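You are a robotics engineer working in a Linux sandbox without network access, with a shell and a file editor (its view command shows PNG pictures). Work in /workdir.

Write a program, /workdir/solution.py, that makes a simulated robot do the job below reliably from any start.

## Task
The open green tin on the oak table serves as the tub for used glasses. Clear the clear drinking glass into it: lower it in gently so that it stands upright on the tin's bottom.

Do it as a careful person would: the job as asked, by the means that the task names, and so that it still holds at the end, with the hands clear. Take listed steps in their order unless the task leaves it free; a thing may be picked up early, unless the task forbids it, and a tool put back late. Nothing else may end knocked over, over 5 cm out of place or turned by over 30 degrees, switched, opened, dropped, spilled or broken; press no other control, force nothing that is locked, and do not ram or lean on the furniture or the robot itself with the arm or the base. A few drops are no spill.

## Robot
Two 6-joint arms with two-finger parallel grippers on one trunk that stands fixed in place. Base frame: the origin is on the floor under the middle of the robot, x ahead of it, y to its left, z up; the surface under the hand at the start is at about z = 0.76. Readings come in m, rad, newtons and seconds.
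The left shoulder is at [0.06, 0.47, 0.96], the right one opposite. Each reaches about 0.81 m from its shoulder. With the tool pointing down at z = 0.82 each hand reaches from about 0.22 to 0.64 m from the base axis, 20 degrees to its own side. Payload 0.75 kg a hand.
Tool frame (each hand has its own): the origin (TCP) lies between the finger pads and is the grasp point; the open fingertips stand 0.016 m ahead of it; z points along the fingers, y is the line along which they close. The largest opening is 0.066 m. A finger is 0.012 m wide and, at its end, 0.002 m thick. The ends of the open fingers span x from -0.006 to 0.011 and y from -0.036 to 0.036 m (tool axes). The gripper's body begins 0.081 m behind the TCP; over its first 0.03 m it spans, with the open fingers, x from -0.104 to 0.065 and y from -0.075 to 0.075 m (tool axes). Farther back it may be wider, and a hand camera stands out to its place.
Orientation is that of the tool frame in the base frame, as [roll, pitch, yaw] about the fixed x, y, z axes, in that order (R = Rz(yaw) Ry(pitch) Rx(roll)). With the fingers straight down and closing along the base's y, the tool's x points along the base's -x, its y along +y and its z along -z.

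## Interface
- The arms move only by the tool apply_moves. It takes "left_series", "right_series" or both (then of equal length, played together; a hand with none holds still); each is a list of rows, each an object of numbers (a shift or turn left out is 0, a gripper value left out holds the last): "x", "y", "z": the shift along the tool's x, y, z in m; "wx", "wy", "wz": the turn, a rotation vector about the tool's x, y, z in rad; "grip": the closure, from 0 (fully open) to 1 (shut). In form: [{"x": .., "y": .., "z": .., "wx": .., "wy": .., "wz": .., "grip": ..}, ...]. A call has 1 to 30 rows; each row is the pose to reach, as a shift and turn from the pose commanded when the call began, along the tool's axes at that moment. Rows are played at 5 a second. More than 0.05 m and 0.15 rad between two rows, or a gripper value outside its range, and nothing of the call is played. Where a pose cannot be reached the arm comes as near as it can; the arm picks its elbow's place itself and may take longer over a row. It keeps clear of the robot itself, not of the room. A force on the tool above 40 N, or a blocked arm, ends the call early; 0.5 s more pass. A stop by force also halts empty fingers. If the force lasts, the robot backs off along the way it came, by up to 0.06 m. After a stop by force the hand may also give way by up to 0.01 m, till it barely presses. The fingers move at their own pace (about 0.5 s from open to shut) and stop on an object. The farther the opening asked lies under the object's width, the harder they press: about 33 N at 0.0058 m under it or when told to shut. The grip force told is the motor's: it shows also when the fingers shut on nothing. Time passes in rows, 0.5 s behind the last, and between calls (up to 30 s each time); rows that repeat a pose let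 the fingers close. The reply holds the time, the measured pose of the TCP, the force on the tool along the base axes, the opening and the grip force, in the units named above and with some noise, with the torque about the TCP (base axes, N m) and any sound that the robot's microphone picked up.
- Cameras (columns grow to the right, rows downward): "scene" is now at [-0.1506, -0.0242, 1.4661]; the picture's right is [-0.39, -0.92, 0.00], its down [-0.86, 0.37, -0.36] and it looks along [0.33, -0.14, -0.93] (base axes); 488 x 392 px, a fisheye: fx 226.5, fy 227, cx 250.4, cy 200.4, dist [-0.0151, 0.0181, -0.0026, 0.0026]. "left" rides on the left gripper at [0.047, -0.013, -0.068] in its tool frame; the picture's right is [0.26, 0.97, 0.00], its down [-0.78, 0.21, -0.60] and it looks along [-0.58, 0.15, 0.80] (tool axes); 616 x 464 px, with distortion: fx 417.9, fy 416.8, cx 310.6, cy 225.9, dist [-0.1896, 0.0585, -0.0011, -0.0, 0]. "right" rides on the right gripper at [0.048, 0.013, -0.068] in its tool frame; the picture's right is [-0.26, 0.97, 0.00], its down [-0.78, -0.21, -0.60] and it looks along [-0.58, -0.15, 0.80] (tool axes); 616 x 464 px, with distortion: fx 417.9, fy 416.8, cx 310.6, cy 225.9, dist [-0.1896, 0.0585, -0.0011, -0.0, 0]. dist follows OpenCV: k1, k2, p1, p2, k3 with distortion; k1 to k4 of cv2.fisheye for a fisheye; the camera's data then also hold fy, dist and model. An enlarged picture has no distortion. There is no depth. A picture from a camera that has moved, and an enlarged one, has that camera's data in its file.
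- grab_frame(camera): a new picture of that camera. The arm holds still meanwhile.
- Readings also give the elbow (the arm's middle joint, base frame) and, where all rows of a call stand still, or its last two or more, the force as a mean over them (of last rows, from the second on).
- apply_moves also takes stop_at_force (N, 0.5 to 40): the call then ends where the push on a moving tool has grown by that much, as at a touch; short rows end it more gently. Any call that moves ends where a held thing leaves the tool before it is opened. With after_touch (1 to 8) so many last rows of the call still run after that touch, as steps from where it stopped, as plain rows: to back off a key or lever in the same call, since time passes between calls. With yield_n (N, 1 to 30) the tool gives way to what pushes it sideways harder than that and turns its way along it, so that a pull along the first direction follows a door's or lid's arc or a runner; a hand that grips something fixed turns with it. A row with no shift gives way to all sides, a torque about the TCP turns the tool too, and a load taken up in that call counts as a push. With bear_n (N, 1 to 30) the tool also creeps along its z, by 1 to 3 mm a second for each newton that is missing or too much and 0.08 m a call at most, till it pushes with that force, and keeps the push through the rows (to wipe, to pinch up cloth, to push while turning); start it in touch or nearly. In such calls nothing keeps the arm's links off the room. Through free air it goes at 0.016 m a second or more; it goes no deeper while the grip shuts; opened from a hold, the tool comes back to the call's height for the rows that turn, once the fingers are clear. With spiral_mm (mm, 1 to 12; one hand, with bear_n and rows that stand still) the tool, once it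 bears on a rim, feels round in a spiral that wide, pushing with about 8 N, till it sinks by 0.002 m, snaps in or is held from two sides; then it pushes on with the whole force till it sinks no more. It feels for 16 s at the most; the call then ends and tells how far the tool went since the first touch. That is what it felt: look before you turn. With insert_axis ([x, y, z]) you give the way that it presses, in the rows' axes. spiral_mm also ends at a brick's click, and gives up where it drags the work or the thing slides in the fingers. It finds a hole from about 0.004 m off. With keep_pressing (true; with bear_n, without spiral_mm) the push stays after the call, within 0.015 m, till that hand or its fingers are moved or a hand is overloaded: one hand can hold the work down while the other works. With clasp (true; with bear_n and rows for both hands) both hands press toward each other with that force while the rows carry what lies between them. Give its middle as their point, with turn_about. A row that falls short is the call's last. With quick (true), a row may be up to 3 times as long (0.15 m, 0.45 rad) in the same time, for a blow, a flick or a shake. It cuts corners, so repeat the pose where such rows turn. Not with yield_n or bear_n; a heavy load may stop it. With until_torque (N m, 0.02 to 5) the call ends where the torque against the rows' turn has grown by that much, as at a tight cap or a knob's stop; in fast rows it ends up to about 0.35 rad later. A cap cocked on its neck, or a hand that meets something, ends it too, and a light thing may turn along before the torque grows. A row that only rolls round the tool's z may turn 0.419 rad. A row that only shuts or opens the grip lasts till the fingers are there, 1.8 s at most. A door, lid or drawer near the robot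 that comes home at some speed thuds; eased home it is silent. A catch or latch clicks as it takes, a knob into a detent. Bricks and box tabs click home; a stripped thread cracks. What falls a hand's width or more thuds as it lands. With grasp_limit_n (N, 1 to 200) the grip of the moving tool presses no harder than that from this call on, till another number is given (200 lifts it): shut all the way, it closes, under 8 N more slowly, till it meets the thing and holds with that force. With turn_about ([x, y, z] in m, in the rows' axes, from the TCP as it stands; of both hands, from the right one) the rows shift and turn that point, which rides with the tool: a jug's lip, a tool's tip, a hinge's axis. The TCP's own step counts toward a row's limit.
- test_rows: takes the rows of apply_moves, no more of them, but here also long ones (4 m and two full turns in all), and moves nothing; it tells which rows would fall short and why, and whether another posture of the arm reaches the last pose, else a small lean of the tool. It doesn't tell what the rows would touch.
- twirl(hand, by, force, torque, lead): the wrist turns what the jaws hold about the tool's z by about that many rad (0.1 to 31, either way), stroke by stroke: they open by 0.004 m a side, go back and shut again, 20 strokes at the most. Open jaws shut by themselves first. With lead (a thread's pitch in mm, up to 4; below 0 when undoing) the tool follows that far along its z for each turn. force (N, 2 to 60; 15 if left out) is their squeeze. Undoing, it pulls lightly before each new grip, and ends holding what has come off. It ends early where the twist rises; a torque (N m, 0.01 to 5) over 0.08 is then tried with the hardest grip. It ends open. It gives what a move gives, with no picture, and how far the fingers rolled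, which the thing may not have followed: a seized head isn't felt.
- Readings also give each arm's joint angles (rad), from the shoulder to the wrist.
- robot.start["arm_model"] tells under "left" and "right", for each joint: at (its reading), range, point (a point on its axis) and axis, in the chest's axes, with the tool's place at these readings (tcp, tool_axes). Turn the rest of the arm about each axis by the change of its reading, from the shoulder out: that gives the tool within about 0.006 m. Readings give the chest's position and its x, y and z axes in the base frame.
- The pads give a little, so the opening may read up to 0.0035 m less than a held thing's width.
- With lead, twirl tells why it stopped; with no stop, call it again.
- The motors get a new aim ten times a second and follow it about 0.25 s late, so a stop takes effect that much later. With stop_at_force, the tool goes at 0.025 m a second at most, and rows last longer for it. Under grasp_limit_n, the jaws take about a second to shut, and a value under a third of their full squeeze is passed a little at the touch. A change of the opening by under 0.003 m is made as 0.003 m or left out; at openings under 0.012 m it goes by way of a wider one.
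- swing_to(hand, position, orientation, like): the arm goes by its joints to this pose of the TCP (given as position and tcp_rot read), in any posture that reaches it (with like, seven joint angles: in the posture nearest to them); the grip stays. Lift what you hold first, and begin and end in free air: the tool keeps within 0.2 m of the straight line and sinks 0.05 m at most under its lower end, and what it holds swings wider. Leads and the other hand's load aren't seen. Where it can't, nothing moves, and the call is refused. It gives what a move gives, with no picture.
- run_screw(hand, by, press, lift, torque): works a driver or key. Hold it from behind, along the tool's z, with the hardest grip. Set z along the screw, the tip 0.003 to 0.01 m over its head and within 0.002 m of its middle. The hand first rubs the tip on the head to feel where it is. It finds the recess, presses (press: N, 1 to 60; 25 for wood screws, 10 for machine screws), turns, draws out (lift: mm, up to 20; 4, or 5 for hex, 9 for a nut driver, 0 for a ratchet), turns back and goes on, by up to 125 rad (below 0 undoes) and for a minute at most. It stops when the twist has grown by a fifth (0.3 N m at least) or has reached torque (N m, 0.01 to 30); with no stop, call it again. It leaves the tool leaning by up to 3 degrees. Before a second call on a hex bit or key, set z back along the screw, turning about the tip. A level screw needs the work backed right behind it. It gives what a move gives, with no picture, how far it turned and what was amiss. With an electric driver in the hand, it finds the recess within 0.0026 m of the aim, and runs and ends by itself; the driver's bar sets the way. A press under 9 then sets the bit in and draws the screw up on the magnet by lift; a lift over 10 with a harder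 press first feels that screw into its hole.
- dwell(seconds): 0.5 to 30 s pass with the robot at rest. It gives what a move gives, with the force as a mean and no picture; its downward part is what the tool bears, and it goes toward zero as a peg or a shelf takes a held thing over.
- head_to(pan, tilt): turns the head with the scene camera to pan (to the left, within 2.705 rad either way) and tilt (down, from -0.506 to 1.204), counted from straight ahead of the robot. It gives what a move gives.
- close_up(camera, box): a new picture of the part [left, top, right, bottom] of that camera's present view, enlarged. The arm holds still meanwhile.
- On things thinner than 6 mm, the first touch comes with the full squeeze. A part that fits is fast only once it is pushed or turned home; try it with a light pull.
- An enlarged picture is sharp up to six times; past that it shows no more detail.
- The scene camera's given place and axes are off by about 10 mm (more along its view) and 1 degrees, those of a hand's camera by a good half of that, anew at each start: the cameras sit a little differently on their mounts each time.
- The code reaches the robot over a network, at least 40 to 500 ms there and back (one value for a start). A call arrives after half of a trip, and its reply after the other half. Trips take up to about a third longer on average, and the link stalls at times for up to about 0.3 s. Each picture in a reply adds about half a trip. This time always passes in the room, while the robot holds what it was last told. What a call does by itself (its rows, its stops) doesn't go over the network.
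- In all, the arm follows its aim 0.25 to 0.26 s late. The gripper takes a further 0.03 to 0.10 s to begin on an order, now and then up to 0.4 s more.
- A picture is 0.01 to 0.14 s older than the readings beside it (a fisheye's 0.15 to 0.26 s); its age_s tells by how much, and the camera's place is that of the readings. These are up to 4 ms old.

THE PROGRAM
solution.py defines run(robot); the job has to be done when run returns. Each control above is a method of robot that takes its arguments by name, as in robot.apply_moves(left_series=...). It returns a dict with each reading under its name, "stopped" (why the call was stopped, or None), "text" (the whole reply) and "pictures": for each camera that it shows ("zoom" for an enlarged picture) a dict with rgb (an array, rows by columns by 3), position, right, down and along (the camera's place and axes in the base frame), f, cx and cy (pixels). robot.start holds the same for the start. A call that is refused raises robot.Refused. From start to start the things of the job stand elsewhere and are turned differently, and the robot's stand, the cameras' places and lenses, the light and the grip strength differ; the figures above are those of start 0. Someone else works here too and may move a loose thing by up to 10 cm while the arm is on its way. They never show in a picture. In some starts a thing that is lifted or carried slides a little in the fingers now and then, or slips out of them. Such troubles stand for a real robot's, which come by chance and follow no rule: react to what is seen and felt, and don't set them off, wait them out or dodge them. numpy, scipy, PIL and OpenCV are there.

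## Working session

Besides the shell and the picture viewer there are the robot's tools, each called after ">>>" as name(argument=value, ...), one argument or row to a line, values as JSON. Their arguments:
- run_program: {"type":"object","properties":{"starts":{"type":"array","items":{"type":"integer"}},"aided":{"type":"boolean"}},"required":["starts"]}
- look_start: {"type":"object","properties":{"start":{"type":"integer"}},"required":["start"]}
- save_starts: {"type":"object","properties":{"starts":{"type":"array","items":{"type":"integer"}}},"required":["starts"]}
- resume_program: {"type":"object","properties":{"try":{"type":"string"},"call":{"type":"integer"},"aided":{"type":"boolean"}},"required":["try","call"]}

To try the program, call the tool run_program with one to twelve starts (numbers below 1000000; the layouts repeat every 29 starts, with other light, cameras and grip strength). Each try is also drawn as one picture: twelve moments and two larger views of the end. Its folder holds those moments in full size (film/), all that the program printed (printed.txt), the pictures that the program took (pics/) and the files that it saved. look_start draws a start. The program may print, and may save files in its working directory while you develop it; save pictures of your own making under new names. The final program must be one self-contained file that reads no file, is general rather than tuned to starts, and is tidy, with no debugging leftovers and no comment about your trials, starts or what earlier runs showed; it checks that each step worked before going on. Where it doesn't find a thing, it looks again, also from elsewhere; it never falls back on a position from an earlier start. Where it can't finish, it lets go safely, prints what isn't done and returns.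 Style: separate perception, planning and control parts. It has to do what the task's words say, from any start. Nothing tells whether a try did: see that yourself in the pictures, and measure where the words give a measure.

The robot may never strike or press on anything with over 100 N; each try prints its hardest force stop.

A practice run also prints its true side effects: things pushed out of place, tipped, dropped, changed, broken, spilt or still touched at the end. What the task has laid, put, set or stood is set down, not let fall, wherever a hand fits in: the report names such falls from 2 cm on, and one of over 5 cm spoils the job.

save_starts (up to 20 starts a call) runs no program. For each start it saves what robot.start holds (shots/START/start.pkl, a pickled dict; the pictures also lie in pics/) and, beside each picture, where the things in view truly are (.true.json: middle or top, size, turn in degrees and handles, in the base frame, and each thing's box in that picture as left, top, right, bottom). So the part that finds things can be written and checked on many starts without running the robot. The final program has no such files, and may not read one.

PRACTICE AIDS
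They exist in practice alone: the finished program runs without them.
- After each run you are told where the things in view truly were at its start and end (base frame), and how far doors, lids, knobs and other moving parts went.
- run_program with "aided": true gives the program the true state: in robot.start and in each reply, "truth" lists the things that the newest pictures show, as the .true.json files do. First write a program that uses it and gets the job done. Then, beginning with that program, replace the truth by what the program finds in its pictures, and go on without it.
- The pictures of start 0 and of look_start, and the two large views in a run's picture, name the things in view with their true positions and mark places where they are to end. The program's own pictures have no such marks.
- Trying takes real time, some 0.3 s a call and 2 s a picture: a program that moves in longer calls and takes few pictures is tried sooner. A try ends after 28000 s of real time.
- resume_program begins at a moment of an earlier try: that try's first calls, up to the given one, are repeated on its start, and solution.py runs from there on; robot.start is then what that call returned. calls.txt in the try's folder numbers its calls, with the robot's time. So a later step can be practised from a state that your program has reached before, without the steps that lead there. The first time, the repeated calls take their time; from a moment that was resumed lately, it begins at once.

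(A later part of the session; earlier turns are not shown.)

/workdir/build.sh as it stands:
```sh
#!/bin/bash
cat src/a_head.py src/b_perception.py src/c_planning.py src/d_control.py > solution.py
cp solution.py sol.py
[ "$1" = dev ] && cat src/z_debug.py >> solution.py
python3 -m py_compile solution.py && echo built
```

View /workdir/runs/033_start328/film.png

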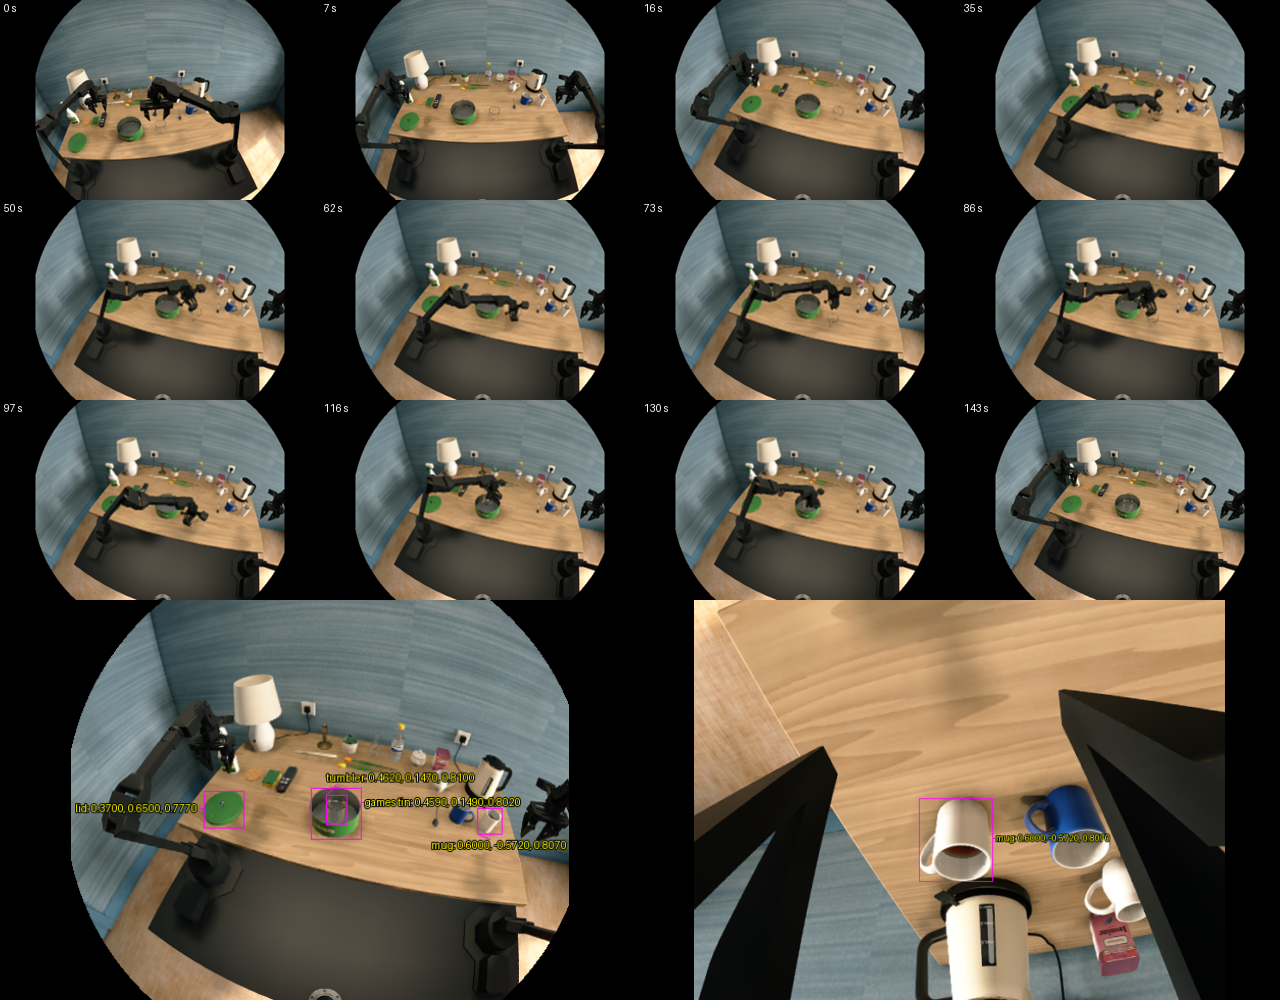

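```bash
cd /workdir && for s in 320 328; do echo == $s; cat runs/033_start$s/calls.txt | awk '{printf "%s:%s:%s ",$1,$2,substr($4,1,5)} END{print ""}'; ls runs/033_start$s/pics | grep png | tr '\n' ' '; done; head -3 runs/033_start328/calls.txt
```

```text
== 320
1:2.8:apply 2:6.0:apply 3:7.6:head_ 4:8.0:grab_ 5:9.8:head_ 6:10.2:grab_ 7:10.8:close 8:11.4:close 9:12.2:close 10:16.2:apply 11:16.6:grab_ 12:17.5:close 13:21.4:apply 14:21.8:close 15:22.6:close 16:23.5:close 17:26.9:apply 18:27.4:grab_ 19:30.2:apply 20:31.4:apply 21:31.8:grab_ 22:33.8:apply 23:35.9:apply 24:38.1:apply 25:39.8:apply 26:42.1:apply 27:43.4:apply 28:45.7:apply 29:48.9:apply 30:51.0:apply 31:51.4:close 32:52.1:close 33:52.9:close 34:56.3:apply 35:56.7:grab_ 36:59.6:apply 37:60.8:apply 38:61.2:grab_ 39:63.0:apply 40:65.1:apply 41:66.3:apply 42:68.4:apply 43:70.2:apply 44:72.5:apply 45:74.8:apply 46:75.2:close 47:78.8:apply 48:80.1:apply 49:80.7:close 50:82.6:apply 51:84.5:apply 52:86.2:apply 53:87.9:apply 54:89.5:apply 55:91.0:apply 56:92.3:apply 57:93.7:apply 58:95.0:apply 59:96.6:apply 60:99.5:apply 61:101.2:apply 62:102.9:apply 63:108.1:apply 64:110.3:apply 65:110.7:close 66:111.3:close 
000_left.png 000_right.png 000_scene.png 005_scene.png 007_scene.png 008_zoom.png 009_zoom.png 010_zoom.png 013_right.png 014_zoom.png 017_zoom.png 018_zoom.png 019_zoom.png 022_right.png 025_right.png 039_zoom.png 040_zoom.png 041_zoom.png 044_right.png 047_right.png 058_zoom.png 062_zoom.png 082_zoom.png 083_zoom.png == 328
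1:2.2:apply 2:5.5:apply 3:6.8:head_ 4:7.0:grab_ 5:8.6:head_ 6:8.8:grab_ 7:9.1:close 8:9.4:close 9:10.0:close 10:12.9:apply 11:13.1:grab_ 12:13.6:close 13:16.4:apply 14:16.6:close 15:16.9:close 16:17.4:close 17:21.8:apply 18:22.0:grab_ 19:24.7:apply 20:24.9:grab_ 21:26.6:apply 22:28.1:apply 23:29.9:apply 24:31.1:apply 25:32.8:apply 26:34.7:apply 27:35.8:apply 28:36.9:apply 29:39.4:apply 30:43.7:apply 31:44.8:apply 32:45.0:close 33:45.3:close 34:45.9:close 35:50.2:apply 36:50.4:grab_ 37:53.2:apply 38:53.4:grab_ 39:54.9:apply 40:56.2:apply 41:57.9:apply 42:59.3:apply 43:61.0:apply 44:61.9:apply 45:62.8:apply 46:63.7:apply 47:64.5:apply 48:65.6:apply 49:67.5:apply 50:68.7:apply 51:70.0:apply 52:72.7:apply 53:74.0:apply 54:75.3:apply 55:80.0:apply 56:81.2:apply 57:81.3:close 58:81.6:close 59:82.1:close 60:86.2:apply 61:86.4:grab_ 62:90.1:apply 63:90.3:grab_ 64:91.8:apply 65:92.9:apply 66:93.8:apply 67:95.9:apply 68:97.4:apply 69:99.3:apply 70:100.8:apply 71:101.9:apply 72:103.2:apply 73:105.7:apply 74:105.9:close 75:110.0:apply 76:110.2:close 77:111.9:apply 78:113.3:apply 79:114.9:apply 80:116.3:apply 81:117.8:apply 82:119.3:apply 83:120.6:apply 84:121.7:apply 85:122.8:apply 86:123.7:apply 87:124.7:apply 88:125.6:apply 89:126.5:apply 90:127.4:apply 91:128.3:apply 92:129.2:apply 93:130.1:apply 94:131.3:apply 95:134.3:apply 96:135.6:apply 97:137.5:apply 98:140.8:apply 99:141.9:apply 100:142.1:close 101:142.4:close 
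000_left.png 000_right.png 000_scene.png 005_scene.png 007_scene.png 008_zoom.png 009_zoom.png 010_zoom.png 012_left.png 013_zoom.png 016_zoom.png 017_zoom.png 018_zoom.png 021_left.png 023_left.png 038_zoom.png 039_zoom.png 040_zoom.png 043_left.png 045_left.png 069_zoom.png 070_zoom.png 071_zoom.png 074_left.png 076_left.png 090_zoom.png 093_zoom.png 121_zoom.png 122_zoom.png 1 2.2 s apply_moves
2 5.5 s apply_moves
3 6.8 s head_to
```

```bash
cd /workdir && cp solution.py final_v5.py && rm -rf src_v5 && cp -r src src_v5 && ./build.sh dev
```

```text
built
```

>>> run_program(
  starts=[328,320],
  aided=true,
)

```text
start 328: the program ran to its end; ended at 90 s after 72 calls; force stops 0; side effects: none; picture: runs/034_start328/film.png
truly, at the start (base frame, m): tumbler middle [0.439, -0.094, 0.806], turned 50.0 degrees; games tin middle [0.459, 0.149, 0.802], turned -103.0 degrees; remote power key middle [0.55, 0.42, 0.784], slid to -0.0 (shut 0.0, open 0.002); remote louder key middle [0.584, 0.418, 0.784], slid to -0.0 (shut 0.0, open 0.002); remote channel key middle [0.584, 0.438, 0.784], slid to -0.0 (shut 0.0, open 0.002); remote quieter key middle [0.608, 0.418, 0.784], slid to -0.0 (shut 0.0, open 0.002); remote mute key middle [0.608, 0.438, 0.784], slid to -0.0 (shut 0.0, open 0.002); television remote middle [0.619, 0.428, 0.772], turned -180.0 degrees; sponge middle [0.6, 0.5, 0.776]
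truly, at the end (base frame, m): tumbler middle [0.46, 0.138, 0.81], turned 49.0 degrees; games tin middle [0.459, 0.149, 0.802], turned -103.0 degrees; lid middle [0.37, 0.65, 0.777], turned 90.0 degrees; remote power key middle [0.55, 0.42, 0.784], slid to -0.0 (shut 0.0, open 0.002); remote channel key middle [0.584, 0.438, 0.784], slid to -0.0 (shut 0.0, open 0.002); remote louder key middle [0.584, 0.418, 0.784], slid to -0.0 (shut 0.0, open 0.002); mug middle [0.6, -0.572, 0.807], turned -70.0 degrees; mug middle [0.6, -0.411, 0.807], turned -120.0 degrees
truly, parts that move: remote power key slides from 0 (shut) to 2 (open) mm: -0 at the start, -0 to -0 on the way, -0 at the end; remote louder key slides from 0 (shut) to 2 (open) mm: -0 at the start, -0 to -0 on the way, -0 at the end; remote channel key slides from 0 (shut) to 2 (open) mm: -0 at the start, -0 to -0 on the way, -0 at the end; remote quieter key slides from 0 (shut) to 2 (open) mm: -0 at the start, -0 to -0 on the way, -0 at the end; remote mute key slides from 0 (shut) to 2 (open) mm: -0 at the start, -0 to -0 on the way, -0 at the end; right table drawer slides from 0 (shut) to 330 (open) mm: 0 at the start, 0 to 0 on the way, 0 at the end

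start 320: the program ran to its end; ended at 92 s after 61 calls; force stops 0; side effects: none; picture: runs/034_start320/film.png
truly, at the start (base frame, m): tumbler middle [0.369, -0.14, 0.806], turned 65.0 degrees; games tin middle [0.365, 0.073, 0.802], turned 56.0 degrees; remote power key middle [0.467, 0.272, 0.784], slid to -0.0 (shut 0.0, open 0.002); remote louder key middle [0.501, 0.27, 0.784], slid to -0.0 (shut 0.0, open 0.002); remote channel key middle [0.501, 0.29, 0.784], slid to -0.0 (shut 0.0, open 0.002); remote quieter key middle [0.525, 0.27, 0.784], slid to -0.0 (shut 0.0, open 0.002); remote mute key middle [0.525, 0.29, 0.784], slid to -0.0 (shut 0.0, open 0.002); television remote middle [0.536, 0.28, 0.772], turned 180.0 degrees
truly, at the end (base frame, m): tumbler middle [0.36, 0.077, 0.81], turned 48.0 degrees; games tin middle [0.365, 0.073, 0.802], turned 56.0 degrees; lid middle [0.37, 0.55, 0.777], turned 90.0 degrees; mug middle [0.517, -0.56, 0.807], turned -120.0 degrees; teaspoon middle [0.507, -0.44, 0.767], turned 170.0 degrees; remote power key middle [0.467, 0.272, 0.784], slid to -0.0 (shut 0.0, open 0.002); remote channel key middle [0.501, 0.29, 0.784], slid to -0.0 (shut 0.0, open 0.002); remote louder key middle [0.501, 0.27, 0.784], slid to -0.0 (shut 0.0, open 0.002); remote mute key middle [0.525, 0.29, 0.784], slid to -0.0 (shut 0.0, open 0.002); mug middle [0.517, -0.72, 0.807], turned -70.0 degrees; remote quieter key middle [0.525, 0.27, 0.784], slid to -0.0 (shut 0.0, open 0.002)
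truly, parts that move: remote power key slides from 0 (shut) to 2 (open) mm: -0 at the start, -0 to -0 on the way, -0 at the end; remote louder key slides from 0 (shut) to 2 (open) mm: -0 at the start, -0 to -0 on the way, -0 at the end; remote channel key slides from 0 (shut) to 2 (open) mm: -0 at the start, -0 to -0 on the way, -0 at the end; remote quieter key slides from 0 (shut) to 2 (open) mm: -0 at the start, -0 to -0 on the way, -0 at the end; remote mute key slides from 0 (shut) to 2 (open) mm: -0 at the start, -0 to -0 on the way, -0 at the end; spray trigger turns from 0 (shut) to 20 (open) degrees: -0 at the start, -0 to -0 on the way, -0 at the end
```

```bash
cd /workdir && cut -c1-170 runs/034_start328/out.txt; cut -c1-170 runs/034_start320/out.txt | grep -E "plan|hold|closed|lifted|over|touch"; cat slips.py | head -30
```

```text
survey t 8.9 glass [438 -83 852] err [-1 11  0] tin [457 158 845] err [-2  9  0] tilt 0
plan left 27.5 1 None left
  locate [457 143 843] err [-2 -6 -2] skew [-2.9  0.2  1.1] off [ 2 -2  2] 0.95
align shift [  0 -15  12] tin err [-2 -6  0]
survey t 16.6 glass [437 -99 852] err [-2 -5  0] tin [457 143 845] err [-2 -6  0] tilt 0
plan left 32.5 1 None left
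  locate [435 -95 851] err [-4 -1 -1] skew [-3.  -0.1  1.1] off [ 2 -3  2] 0.95
  locate None err None skew [-3.  -0.1  1.1] off [ 2 -3  2] 0.95
Setback: the glass is no longer where it was seen.
  truth {'name': 'tumbler', 'centre': [0.494, -0.013, 0.806], 'size': [0.08, 0.078, 0.092], 'yaw': 50.0, 'tilt': 0, 'foot_top_z': [0.76, 0.852]}
survey t 33.1 glass [492 -18 852] err [-2 -5  0] tin [457 143 845] err [-2 -6  0] tilt 0
plan left 22.5 1 None left
  locate [489 -14 851] err [-5 -1 -1] skew [-3.3 -0.7  0.8] off [ 2 -3  2] 0.95
  locate [492 -14 851] err [-2 -1 -1] skew [-3.  -1.6  1.5] off [ 2 -3  2] 0.95
 preclose t50.7 gap 0.066 F 6.2 tcp [516  12 832] str 0.559 | glass [494 -13 806] tilt 0 foot 0.76 intool [ 15 -31  25]
 closed t52.5 gap 0.0061 F 2.8 tcp [516  13 828] str 0.559 | glass [492 -12 807] tilt 2 foot 0.759 intool [ 14 -32  20]
  hold lean 25.0
 lifted t57.7 gap 0.0041 F -9.1 tcp [499  31 956] str 0.558 | glass [480  -2 911] tilt 3 foot 0.863 intool [ 16 -34  45]
  tin_near err [-2 -5  0]
  tin_near err [-3 -5  0]
 over t61.8 gap 0.0037 F -8.2 tcp [476 170 959] str 0.458 | glass [458 138 914] tilt 4 foot 0.865 intool [ 15 -32  46]
 touch left 0.0218 t77.3 gap 0.0037 F 13.0 tcp [478 169 856] str 0.430 | glass [459 138 811] tilt 2 foot 0.763 intool [ 16 -32  45]
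 released t82.7 gap 0.0418 F -7.1 tcp [456 182 917] str 0.426 | glass [460 138 810] tilt 0 foot 0.764 intool [ 17 -23 113]
survey t 88.9 glass [461 133 852] err [ 1 -5 -4] tin [457 143 845] err [-2 -6  0] tilt 0
Done: the glass stands upright in the tin.
fmax 30 END [0.46, 0.138, 0.81] 0 [0.459, 0.149, 0.802]
plan right 20.0 -1 None right
plan right 20.0 -1 None right
 closed t40.3 gap 0.0055 F 3.9 tcp [ 399 -163  825] str 0.398 | glass [ 368 -144  807] tilt 2 foot 0.759 intool [13 34 18]
  hold lean 17.5
 lifted t45.5 gap 0.0055 F -11.1 tcp [ 395 -166  949] str 0.431 | glass [ 364 -145  932] tilt 3 foot 0.884 intool [11 35 18]
 over t51.9 gap 0.0055 F 2.1 tcp [381  45 955] str 0.570 | glass [360  77 934] tilt 3 foot 0.885 intool [13 36 21]
 touch left 0.0013 t74.7 gap 0.0053 F 8.6 tcp [382  44 830] str 0.543 | glass [361  76 812] tilt 4 foot 0.763 intool [12 36 18]
import sys,re,glob,numpy as np
import stops
R=stops.rows; n=0; car=0
for r in R:
    p=r['p']
    if p and p['gf']>10 and p['tag']=='set_opening' and r['tag']=='lift': car+=1
for d in sorted(set(r['d'] for r in R)):
    L=open('runs/'+d+'/moves.txt').read().split('\n'); out=open('runs/'+d+'/out.txt').read()
    tr=re.findall(r"slipped out of the fingers.\n  truth (.*)",out); k=0; t0=z0=None; held=False
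    for l in L:
        m=re.match(r'(\S+) (\w+) (\w+) .*pos \[(.*)\].*gap (\S+) gf (\S+)',l)
        if not m: continue
        g,gf=float(m[5]),float(m[6]); pos=np.array(m[4].split(),float); pin=0.001<g<0.016 and gf>5
        if m[3]=='set_opening':
            held=pin; t0=float(m[1]); p0=pos; continue
        if held and not pin:
            t=eval(tr[k]) if k<len(tr) else {}; k+=1; held=False
            print(d,m[3],'dt %.1f'%(float(m[1])-t0),'moved',(pos-p0).astype(int),'gap',g,gf,'->',t.get('centre'),t.get('tilt'),'from',p0[:2])
print('carries',car)
```

```bash
cd /workdir && ./build.sh && cmp solution.py final_v5.py && echo same
```

```text
built
same
```

>>> run_program(
  starts=[331,332,333,334,335,336,337,338,339,340,341,342],
)

```text
start 331: the program ran to its end; ended at 89 s after 56 calls; force stops 0; side effects: none; picture: runs/035_start331/film.png
truly, at the start (base frame, m): tumbler middle [0.275, -0.166, 0.806], turned -100.0 degrees; games tin middle [0.38, 0.084, 0.802], turned 139.0 degrees; remote power key middle [0.483, 0.272, 0.784], slid to -0.0 (shut 0.0, open 0.002); remote louder key middle [0.517, 0.27, 0.784], slid to -0.0 (shut 0.0, open 0.002); remote channel key middle [0.517, 0.29, 0.784], slid to -0.0 (shut 0.0, open 0.002); remote quieter key middle [0.541, 0.27, 0.784], slid to -0.0 (shut 0.0, open 0.002); remote mute key middle [0.541, 0.29, 0.784], slid to -0.0 (shut 0.0, open 0.002); television remote middle [0.552, 0.28, 0.772], turned 180.0 degrees
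truly, at the end (base frame, m): tumbler middle [0.383, 0.074, 0.81], turned -143.0 degrees; games tin middle [0.38, 0.084, 0.802], turned 138.0 degrees; lid middle [0.37, 0.55, 0.777], turned 90.0 degrees; mug middle [0.533, -0.56, 0.807], turned -120.0 degrees; teaspoon middle [0.523, -0.44, 0.767], turned 170.0 degrees; remote power key middle [0.483, 0.272, 0.784], slid to -0.0 (shut 0.0, open 0.002); remote channel key middle [0.517, 0.29, 0.784], slid to -0.0 (shut 0.0, open 0.002); remote louder key middle [0.517, 0.27, 0.784], slid to -0.0 (shut 0.0, open 0.002); remote mute key middle [0.541, 0.29, 0.784], slid to -0.0 (shut 0.0, open 0.002)
truly, parts that move: remote power key slides from 0 (shut) to 2 (open) mm: -0 at the start, -0 to -0 on the way, -0 at the end; remote louder key slides from 0 (shut) to 2 (open) mm: -0 at the start, -0 to -0 on the way, -0 at the end; remote channel key slides from 0 (shut) to 2 (open) mm: -0 at the start, -0 to -0 on the way, -0 at the end; remote quieter key slides from 0 (shut) to 2 (open) mm: -0 at the start, -0 to -0 on the way, -0 at the end; remote mute key slides from 0 (shut) to 2 (open) mm: -0 at the start, -0 to -0 on the way, -0 at the end; spray trigger turns from 0 (shut) to 20 (open) degrees: -0 at the start, -0 to -0 on the way, -0 at the end
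Done: the glass stands upright in the tin.

start 332: the program ran to its end; ended at 74 s after 63 calls; force stops 0; side effects: none; picture: runs/035_start332/film.png
truly, at the start (base frame, m): tumbler middle [0.425, -0.175, 0.806], turned 115.0 degrees; games tin middle [0.449, 0.076, 0.802], turned -86.0 degrees; teaspoon middle [0.624, -0.34, 0.767], turned 170.0 degrees
truly, at the end (base frame, m): tumbler middle [0.434, 0.081, 0.81], turned 99.0 degrees; games tin middle [0.449, 0.076, 0.802], turned -86.0 degrees; lid middle [0.37, 0.65, 0.777], turned 90.0 degrees
truly, parts that move: remote power key slides from 0 (shut) to 2 (open) mm: -0 at the start, -0 to -0 on the way, -0 at the end; remote louder key slides from 0 (shut) to 2 (open) mm: -0 at the start, -0 to -0 on the way, -0 at the end; remote quieter key slides from 0 (shut) to 2 (open) mm: -0 at the start, -0 to -0 on the way, -0 at the end
Done: the glass stands upright in the tin.

start 333: the program ran to its end; ended at 164 s after 138 calls; force stops 0; side effects: none; picture: runs/035_start333/film.png
truly, at the start (base frame, m): tumbler middle [0.656, -0.142, 0.806], turned 3.0 degrees; games tin middle [0.681, 0.235, 0.802], turned -137.0 degrees
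truly, at the end (base frame, m): tumbler middle [0.669, 0.226, 0.81], turned -2.0 degrees; games tin middle [0.681, 0.235, 0.802], turned -137.0 degrees
truly, parts that move: remote power key slides from 0 (shut) to 2 (open) mm: -0 at the start, -0 to -0 on the way, -0 at the end; right table drawer slides from 0 (shut) to 330 (open) mm: 0 at the start, 0 to 0 on the way, 0 at the end; remote louder key slides from 0 (shut) to 2 (open) mm: -0 at the start, -0 to -0 on the way, -0 at the end; left table drawer slides from 0 (shut) to 330 (open) mm: 0 at the start, 0 to 0 on the way, 0 at the end; remote quieter key slides from 0 (shut) to 2 (open) mm: -0 at the start, -0 to -0 on the way, -0 at the end; remote channel key slides from 0 (shut) to 2 (open) mm: -0 at the start, -0 to -0 on the way, -0 at the end; remote mute key slides from 0 (shut) to 2 (open) mm: -0 at the start, -0 to -0 on the way, -0 at the end
Setback: the glass is no longer where it was seen.
Done: the glass stands upright in the tin.

start 334: the program ran to its end; ended at 124 s after 107 calls; force stops 0; side effects: none; picture: runs/035_start334/film.png
truly, at the start (base frame, m): tumbler middle [0.675, -0.151, 0.806], turned 40.0 degrees; games tin middle [0.681, 0.223, 0.802], turned 129.0 degrees
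truly, at the end (base frame, m): tumbler middle [0.654, 0.237, 0.81], turned 38.0 degrees; games tin middle [0.681, 0.223, 0.802], turned 129.0 degrees
truly, parts that move: remote power key slides from 0 (shut) to 2 (open) mm: -0 at the start, -0 to -0 on the way, -0 at the end; remote louder key slides from 0 (shut) to 2 (open) mm: -0 at the start, -0 to -0 on the way, -0 at the end; remote channel key slides from 0 (shut) to 2 (open) mm: -0 at the start, -0 to -0 on the way, -0 at the end; remote quieter key slides from 0 (shut) to 2 (open) mm: -0 at the start, -0 to -0 on the way, -0 at the end; remote mute key slides from 0 (shut) to 2 (open) mm: -0 at the start, -0 to -0 on the way, -0 at the end; right table drawer slides from 0 (shut) to 330 (open) mm: 0 at the start, 0 to 0 on the way, 0 at the end; left table drawer slides from 0 (shut) to 330 (open) mm: 0 at the start, 0 to 0 on the way, 0 at the end
Setback: the glass is no longer where it was seen.
Done: the glass stands upright in the tin.

start 335: the program ran to its end; ended at 75 s after 55 calls; force stops 0; side effects: none; picture: runs/035_start335/film.png
truly, at the start (base frame, m): tumbler middle [0.455, -0.692, 0.806], turned -149.0 degrees; games tin middle [0.621, -0.445, 0.802], turned 47.0 degrees
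truly, at the end (base frame, m): tumbler middle [0.625, -0.435, 0.81], turned -148.0 degrees; games tin middle [0.621, -0.445, 0.802], turned 47.0 degrees
truly, parts that move: remote louder key slides from 0 (shut) to 2 (open) mm: -0 at the start, -0 to -0 on the way, -0 at the end; remote channel key slides from 0 (shut) to 2 (open) mm: -0 at the start, -0 to -0 on the way, -0 at the end; remote quieter key slides from 0 (shut) to 2 (open) mm: -0 at the start, -0 to -0 on the way, -0 at the end; right table drawer slides from 0 (shut) to 330 (open) mm: 0 at the start, 0 to 0 on the way, 0 at the end; remote mute key slides from 0 (shut) to 2 (open) mm: -0 at the start, -0 to -0 on the way, -0 at the end; left table drawer slides from 0 (shut) to 330 (open) mm: 0 at the start, 0 to 0 on the way, 0 at the end
Done: the glass stands upright in the tin.

start 336: the program ran to its end; ended at 81 s after 56 calls; force stops 0; side effects: none; picture: runs/035_start336/film.png
truly, at the start (base frame, m): tumbler middle [0.509, -0.225, 0.806], turned 13.0 degrees; games tin middle [0.318, 0.058, 0.802], turned 67.0 degrees; remote power key middle [0.55, 0.236, 0.784], slid to -0.0 (shut 0.0, open 0.002); remote louder key middle [0.584, 0.234, 0.784], slid to -0.0 (shut 0.0, open 0.002); remote channel key middle [0.584, 0.254, 0.784], slid to -0.0 (shut 0.0, open 0.002); remote quieter key middle [0.608, 0.234, 0.784], slid to -0.0 (shut 0.0, open 0.002); teaspoon middle [0.59, -0.476, 0.767], turned 170.0 degrees; remote mute key middle [0.608, 0.254, 0.784], slid to -0.0 (shut 0.0, open 0.002); television remote middle [0.619, 0.244, 0.772], turned 180.0 degrees
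truly, at the end (base frame, m): tumbler middle [0.318, 0.059, 0.81], turned -4.0 degrees; games tin middle [0.318, 0.058, 0.802], turned 67.0 degrees; lid middle [0.37, 0.55, 0.777], turned 90.0 degrees; teaspoon middle [0.59, -0.476, 0.767], turned 170.0 degrees
truly, parts that move: remote power key slides from 0 (shut) to 2 (open) mm: -0 at the start, -0 to -0 on the way, -0 at the end; remote louder key slides from 0 (shut) to 2 (open) mm: -0 at the start, -0 to -0 on the way, -0 at the end; remote channel key slides from 0 (shut) to 2 (open) mm: -0 at the start, -0 to -0 on the way, -0 at the end; remote quieter key slides from 0 (shut) to 2 (open) mm: -0 at the start, -0 to -0 on the way, -0 at the end; remote mute key slides from 0 (shut) to 2 (open) mm: -0 at the start, -0 to -0 on the way, -0 at the end; spray trigger turns from 0 (shut) to 20 (open) degrees: -0 at the start, -0 to -0 on the way, -0 at the end
Done: the glass stands upright in the tin.

start 337: the program ran to its end; ended at 165 s after 115 calls; force stops 0; side effects: none; picture: runs/035_start337/film.png
truly, at the start (base frame, m): tumbler middle [0.423, -0.165, 0.806], turned 103.0 degrees; games tin middle [0.371, 0.129, 0.802], turned 138.0 degrees; remote power key middle [0.579, 0.172, 0.784], slid to -0.0 (shut 0.0, open 0.002); lid middle [0.37, 0.45, 0.777], turned 90.0 degrees; remote channel key middle [0.613, 0.19, 0.784], slid to -0.0 (shut 0.0, open 0.002); remote louder key middle [0.613, 0.17, 0.784], slid to -0.0 (shut 0.0, open 0.002); sponge middle [0.6, 0.3, 0.776]; remote mute key middle [0.637, 0.19, 0.784], slid to -0.0 (shut 0.0, open 0.002); remote quieter key middle [0.637, 0.17, 0.784], slid to -0.0 (shut 0.0, open 0.002); television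 remote middle [0.648, 0.18, 0.772], turned 180.0 degrees; coaster middle [0.62, 0.42, 0.763], turned -90.0 degrees
truly, at the end (base frame, m): tumbler middle [0.351, 0.147, 0.81], turned 128.0 degrees; games tin middle [0.371, 0.129, 0.802], turned 138.0 degrees; lid middle [0.37, 0.45, 0.777], turned 90.0 degrees; surface cleaner spray middle [0.62, 0.57, 0.895], turned -90.0 degrees
truly, parts that move: remote power key slides from 0 (shut) to 2 (open) mm: -0 at the start, -0 to -0 on the way, -0 at the end; remote channel key slides from 0 (shut) to 2 (open) mm: -0 at the start, -0 to -0 on the way, -0 at the end; remote louder key slides from 0 (shut) to 2 (open) mm: -0 at the start, -0 to -0 on the way, -0 at the end; remote mute key slides from 0 (shut) to 2 (open) mm: -0 at the start, -0 to -0 on the way, -0 at the end; remote quieter key slides from 0 (shut) to 2 (open) mm: -0 at the start, -0 to -0 on the way, -0 at the end; spray trigger turns from 0 (shut) to 20 (open) degrees: -0 at the start, -0 to -0 on the way, -0 at the end; left table drawer slides from 0 (shut) to 330 (open) mm: 0 at the start, 0 to 0 on the way, 0 at the end; right table drawer slides from 0 (shut) to 330 (open) mm: 0 at the start, 0 to 0 on the way, 0 at the end
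Setback: the glass is no longer where it was seen.
Done: the glass stands upright in the tin.

start 338: the program ran to its end; ended at 122 s after 91 calls; force stops 0; side effects: none; picture: runs/035_start338/film.png
truly, at the start (base frame, m): tumbler middle [0.386, -0.124, 0.806], turned -7.0 degrees; games tin middle [0.469, 0.146, 0.802], turned -26.0 degrees; remote power key middle [0.505, 0.322, 0.784], slid to -0.0 (shut 0.0, open 0.002); remote louder key middle [0.539, 0.32, 0.784], slid to -0.0 (shut 0.0, open 0.002); remote channel key middle [0.539, 0.34, 0.784], slid to -0.0 (shut 0.0, open 0.002); remote quieter key middle [0.563, 0.32, 0.784], slid to -0.0 (shut 0.0, open 0.002); remote mute key middle [0.563, 0.34, 0.784], slid to -0.0 (shut 0.0, open 0.002); television remote middle [0.574, 0.33, 0.772], turned 180.0 degrees
truly, at the end (base frame, m): tumbler middle [0.447, 0.146, 0.81], turned 15.0 degrees; games tin middle [0.469, 0.146, 0.802], turned -26.0 degrees; lid middle [0.42, 0.6, 0.777], turned 90.0 degrees; remote power key middle [0.505, 0.322, 0.784], slid to -0.0 (shut 0.0, open 0.002); mug middle [0.555, -0.51, 0.807], turned -120.0 degrees; teaspoon middle [0.545, -0.39, 0.767], turned 170.0 degrees; remote channel key middle [0.539, 0.34, 0.784], slid to -0.0 (shut 0.0, open 0.002); remote louder key middle [0.539, 0.32, 0.784], slid to -0.0 (shut 0.0, open 0.002); remote mute key middle [0.563, 0.34, 0.784], slid to -0.0 (shut 0.0, open 0.002)
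truly, parts that move: remote power key slides from 0 (shut) to 2 (open) mm: -0 at the start, -0 to -0 on the way, -0 at the end; remote louder key slides from 0 (shut) to 2 (open) mm: -0 at the start, -0 to -0 on the way, -0 at the end; remote channel key slides from 0 (shut) to 2 (open) mm: -0 at the start, -0 to -0 on the way, -0 at the end; remote quieter key slides from 0 (shut) to 2 (open) mm: -0 at the start, -0 to -0 on the way, -0 at the end; remote mute key slides from 0 (shut) to 2 (open) mm: -0 at the start, -0 to -0 on the way, -0 at the end; left table drawer slides from 0 (shut) to 330 (open) mm: 0 at the start, 0 to 0 on the way, 0 at the end; right table drawer slides from 0 (shut) to 330 (open) mm: 0 at the start, 0 to 0 on the way, 0 at the end
Setback: the glass is no longer where it was seen.
Setback: the glass slipped out of the fingers.
Done: the glass stands upright in the tin.

start 339: the program ran to its end; ended at 95 s after 78 calls; force stops 0; side effects: none; picture: runs/035_start339/film.png
truly, at the start (base frame, m): tumbler middle [0.38, -0.151, 0.806], turned 99.0 degrees; games tin middle [0.419, 0.091, 0.802], turned -100.0 degrees
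truly, at the end (base frame, m): tumbler middle [0.412, 0.087, 0.81], turned 132.0 degrees; games tin middle [0.419, 0.091, 0.802], turned -100.0 degrees; lid middle [0.42, 0.6, 0.777], turned 90.0 degrees
truly, parts that move: right table drawer slides from 0 (shut) to 330 (open) mm: 0 at the start, 0 to 0 on the way, 0 at the end; left table drawer slides from 0 (shut) to 330 (open) mm: 0 at the start, 0 to 0 on the way, 0 at the end
Setback: the glass is no longer where it was seen.
Done: the glass stands upright in the tin.

start 340: the program ran to its end; ended at 70 s after 57 calls; force stops 0; side effects: none; picture: runs/035_start340/film.png
truly, at the start (base frame, m): tumbler middle [0.422, -0.108, 0.806], turned -170.0 degrees; games tin middle [0.374, 0.066, 0.802], turned -12.0 degrees; remote power key middle [0.591, 0.272, 0.784], slid to -0.0 (shut 0.0, open 0.002); remote louder key middle [0.625, 0.27, 0.784], slid to -0.0 (shut 0.0, open 0.002); remote channel key middle [0.625, 0.29, 0.784], slid to -0.0 (shut 0.0, open 0.002); remote quieter key middle [0.649, 0.27, 0.784], slid to -0.0 (shut 0.0, open 0.002); remote mute key middle [0.649, 0.29, 0.784], slid to -0.0 (shut 0.0, open 0.002); television remote middle [0.66, 0.28, 0.772], turned -180.0 degrees
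truly, at the end (base frame, m): tumbler middle [0.361, 0.077, 0.81], turned -177.0 degrees; games tin middle [0.374, 0.066, 0.802], turned -12.0 degrees; lid middle [0.37, 0.55, 0.777], turned 90.0 degrees
truly, parts that move: remote power key slides from 0 (shut) to 2 (open) mm: -0 at the start, -0 to -0 on the way, -0 at the end; remote louder key slides from 0 (shut) to 2 (open) mm: -0 at the start, -0 to -0 on the way, -0 at the end; remote channel key slides from 0 (shut) to 2 (open) mm: -0 at the start, -0 to -0 on the way, -0 at the end; remote quieter key slides from 0 (shut) to 2 (open) mm: -0 at the start, -0 to -0 on the way, -0 at the end; remote mute key slides from 0 (shut) to 2 (open) mm: -0 at the start, -0 to -0 on the way, -0 at the end; spray trigger turns from 0 (shut) to 20 (open) degrees: -0 at the start, -0 to -0 on the way, -0 at the end
Done: the glass stands upright in the tin.

start 341: the program ran to its end; ended at 86 s after 58 calls; force stops 0; side effects: none; picture: runs/035_start341/film.png
truly, at the start (base frame, m): tumbler middle [0.42, -0.075, 0.806], turned -172.0 degrees; games tin middle [0.361, 0.146, 0.802], turned -101.0 degrees; remote power key middle [0.6, 0.274, 0.784], slid to -0.0 (shut 0.0, open 0.002); remote channel key middle [0.634, 0.292, 0.784], slid to -0.0 (shut 0.0, open 0.002); remote louder key middle [0.634, 0.272, 0.784], slid to -0.0 (shut 0.0, open 0.002); remote mute key middle [0.658, 0.292, 0.784], slid to -0.0 (shut 0.0, open 0.002); remote quieter key middle [0.658, 0.272, 0.784], slid to -0.0 (shut 0.0, open 0.002); television remote middle [0.669, 0.282, 0.772], turned 180.0 degrees; sponge middle [0.65, 0.45, 0.776]; lid middle [0.42, 0.6, 0.777], turned 90.0 degrees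; left table drawer middle [0.46, 0.35, 0.65], slid to 0.0 (shut 0.0, open 0.33)
truly, at the end (base frame, m): tumbler middle [0.35, 0.136, 0.81], turned 168.0 degrees; games tin middle [0.361, 0.146, 0.802], turned -101.0 degrees; lid middle [0.42, 0.6, 0.777], turned 90.0 degrees
truly, parts that move: remote power key slides from 0 (shut) to 2 (open) mm: -0 at the start, -0 to -0 on the way, -0 at the end; remote channel key slides from 0 (shut) to 2 (open) mm: -0 at the start, -0 to -0 on the way, -0 at the end; remote louder key slides from 0 (shut) to 2 (open) mm: -0 at the start, -0 to -0 on the way, -0 at the end; remote mute key slides from 0 (shut) to 2 (open) mm: -0 at the start, -0 to -0 on the way, -0 at the end; remote quieter key slides from 0 (shut) to 2 (open) mm: -0 at the start, -0 to -0 on the way, -0 at the end; left table drawer slides from 0 (shut) to 330 (open) mm: 0 at the start, 0 to 0 on the way, 0 at the end; right table drawer slides from 0 (shut) to 330 (open) mm: 0 at the start, 0 to 0 on the way, 0 at the end
Done: the glass stands upright in the tin.

start 342: the program ran to its end; ended at 82 s after 55 calls; force stops 0; side effects: none; picture: runs/035_start342/film.png
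truly, at the start (base frame, m): tumbler middle [0.308, -0.175, 0.806], turned 49.0 degrees; games tin middle [0.361, 0.072, 0.802], turned 82.0 degrees; remote power key middle [0.504, 0.222, 0.784], slid to -0.0 (shut 0.0, open 0.002); remote louder key middle [0.538, 0.22, 0.784], slid to -0.0 (shut 0.0, open 0.002); remote channel key middle [0.538, 0.24, 0.784], slid to -0.0 (shut 0.0, open 0.002); remote quieter key middle [0.562, 0.22, 0.784], slid to -0.0 (shut 0.0, open 0.002); remote mute key middle [0.562, 0.24, 0.784], slid to -0.0 (shut 0.0, open 0.002); television remote middle [0.573, 0.23, 0.772], turned 180.0 degrees; sponge middle [0.6, 0.35, 0.776]; lid middle [0.37, 0.5, 0.777], turned 90.0 degrees
truly, at the end (base frame, m): tumbler middle [0.358, 0.077, 0.81], turned 28.0 degrees; games tin middle [0.361, 0.072, 0.802], turned 82.0 degrees; lid middle [0.37, 0.5, 0.777], turned 90.0 degrees; teaspoon middle [0.544, -0.49, 0.767], turned 170.0 degrees; mug middle [0.554, -0.61, 0.807], turned -120.0 degrees; surface cleaner spray middle [0.62, 0.62, 0.895], turned -90.0 degrees
truly, parts that move: remote power key slides from 0 (shut) to 2 (open) mm: -0 at the start, -0 to -0 on the way, -0 at the end; remote louder key slides from 0 (shut) to 2 (open) mm: -0 at the start, -0 to -0 on the way, -0 at the end; remote channel key slides from 0 (shut) to 2 (open) mm: -0 at the start, -0 to -0 on the way, -0 at the end; remote quieter key slides from 0 (shut) to 2 (open) mm: -0 at the start, -0 to -0 on the way, -0 at the end; remote mute key slides from 0 (shut) to 2 (open) mm: -0 at the start, -0 to -0 on the way, -0 at the end; spray trigger turns from 0 (shut) to 20 (open) degrees: -0 at the start, -0 to -0 on the way, -0 at the end
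Done: the glass stands upright in the tin.
```

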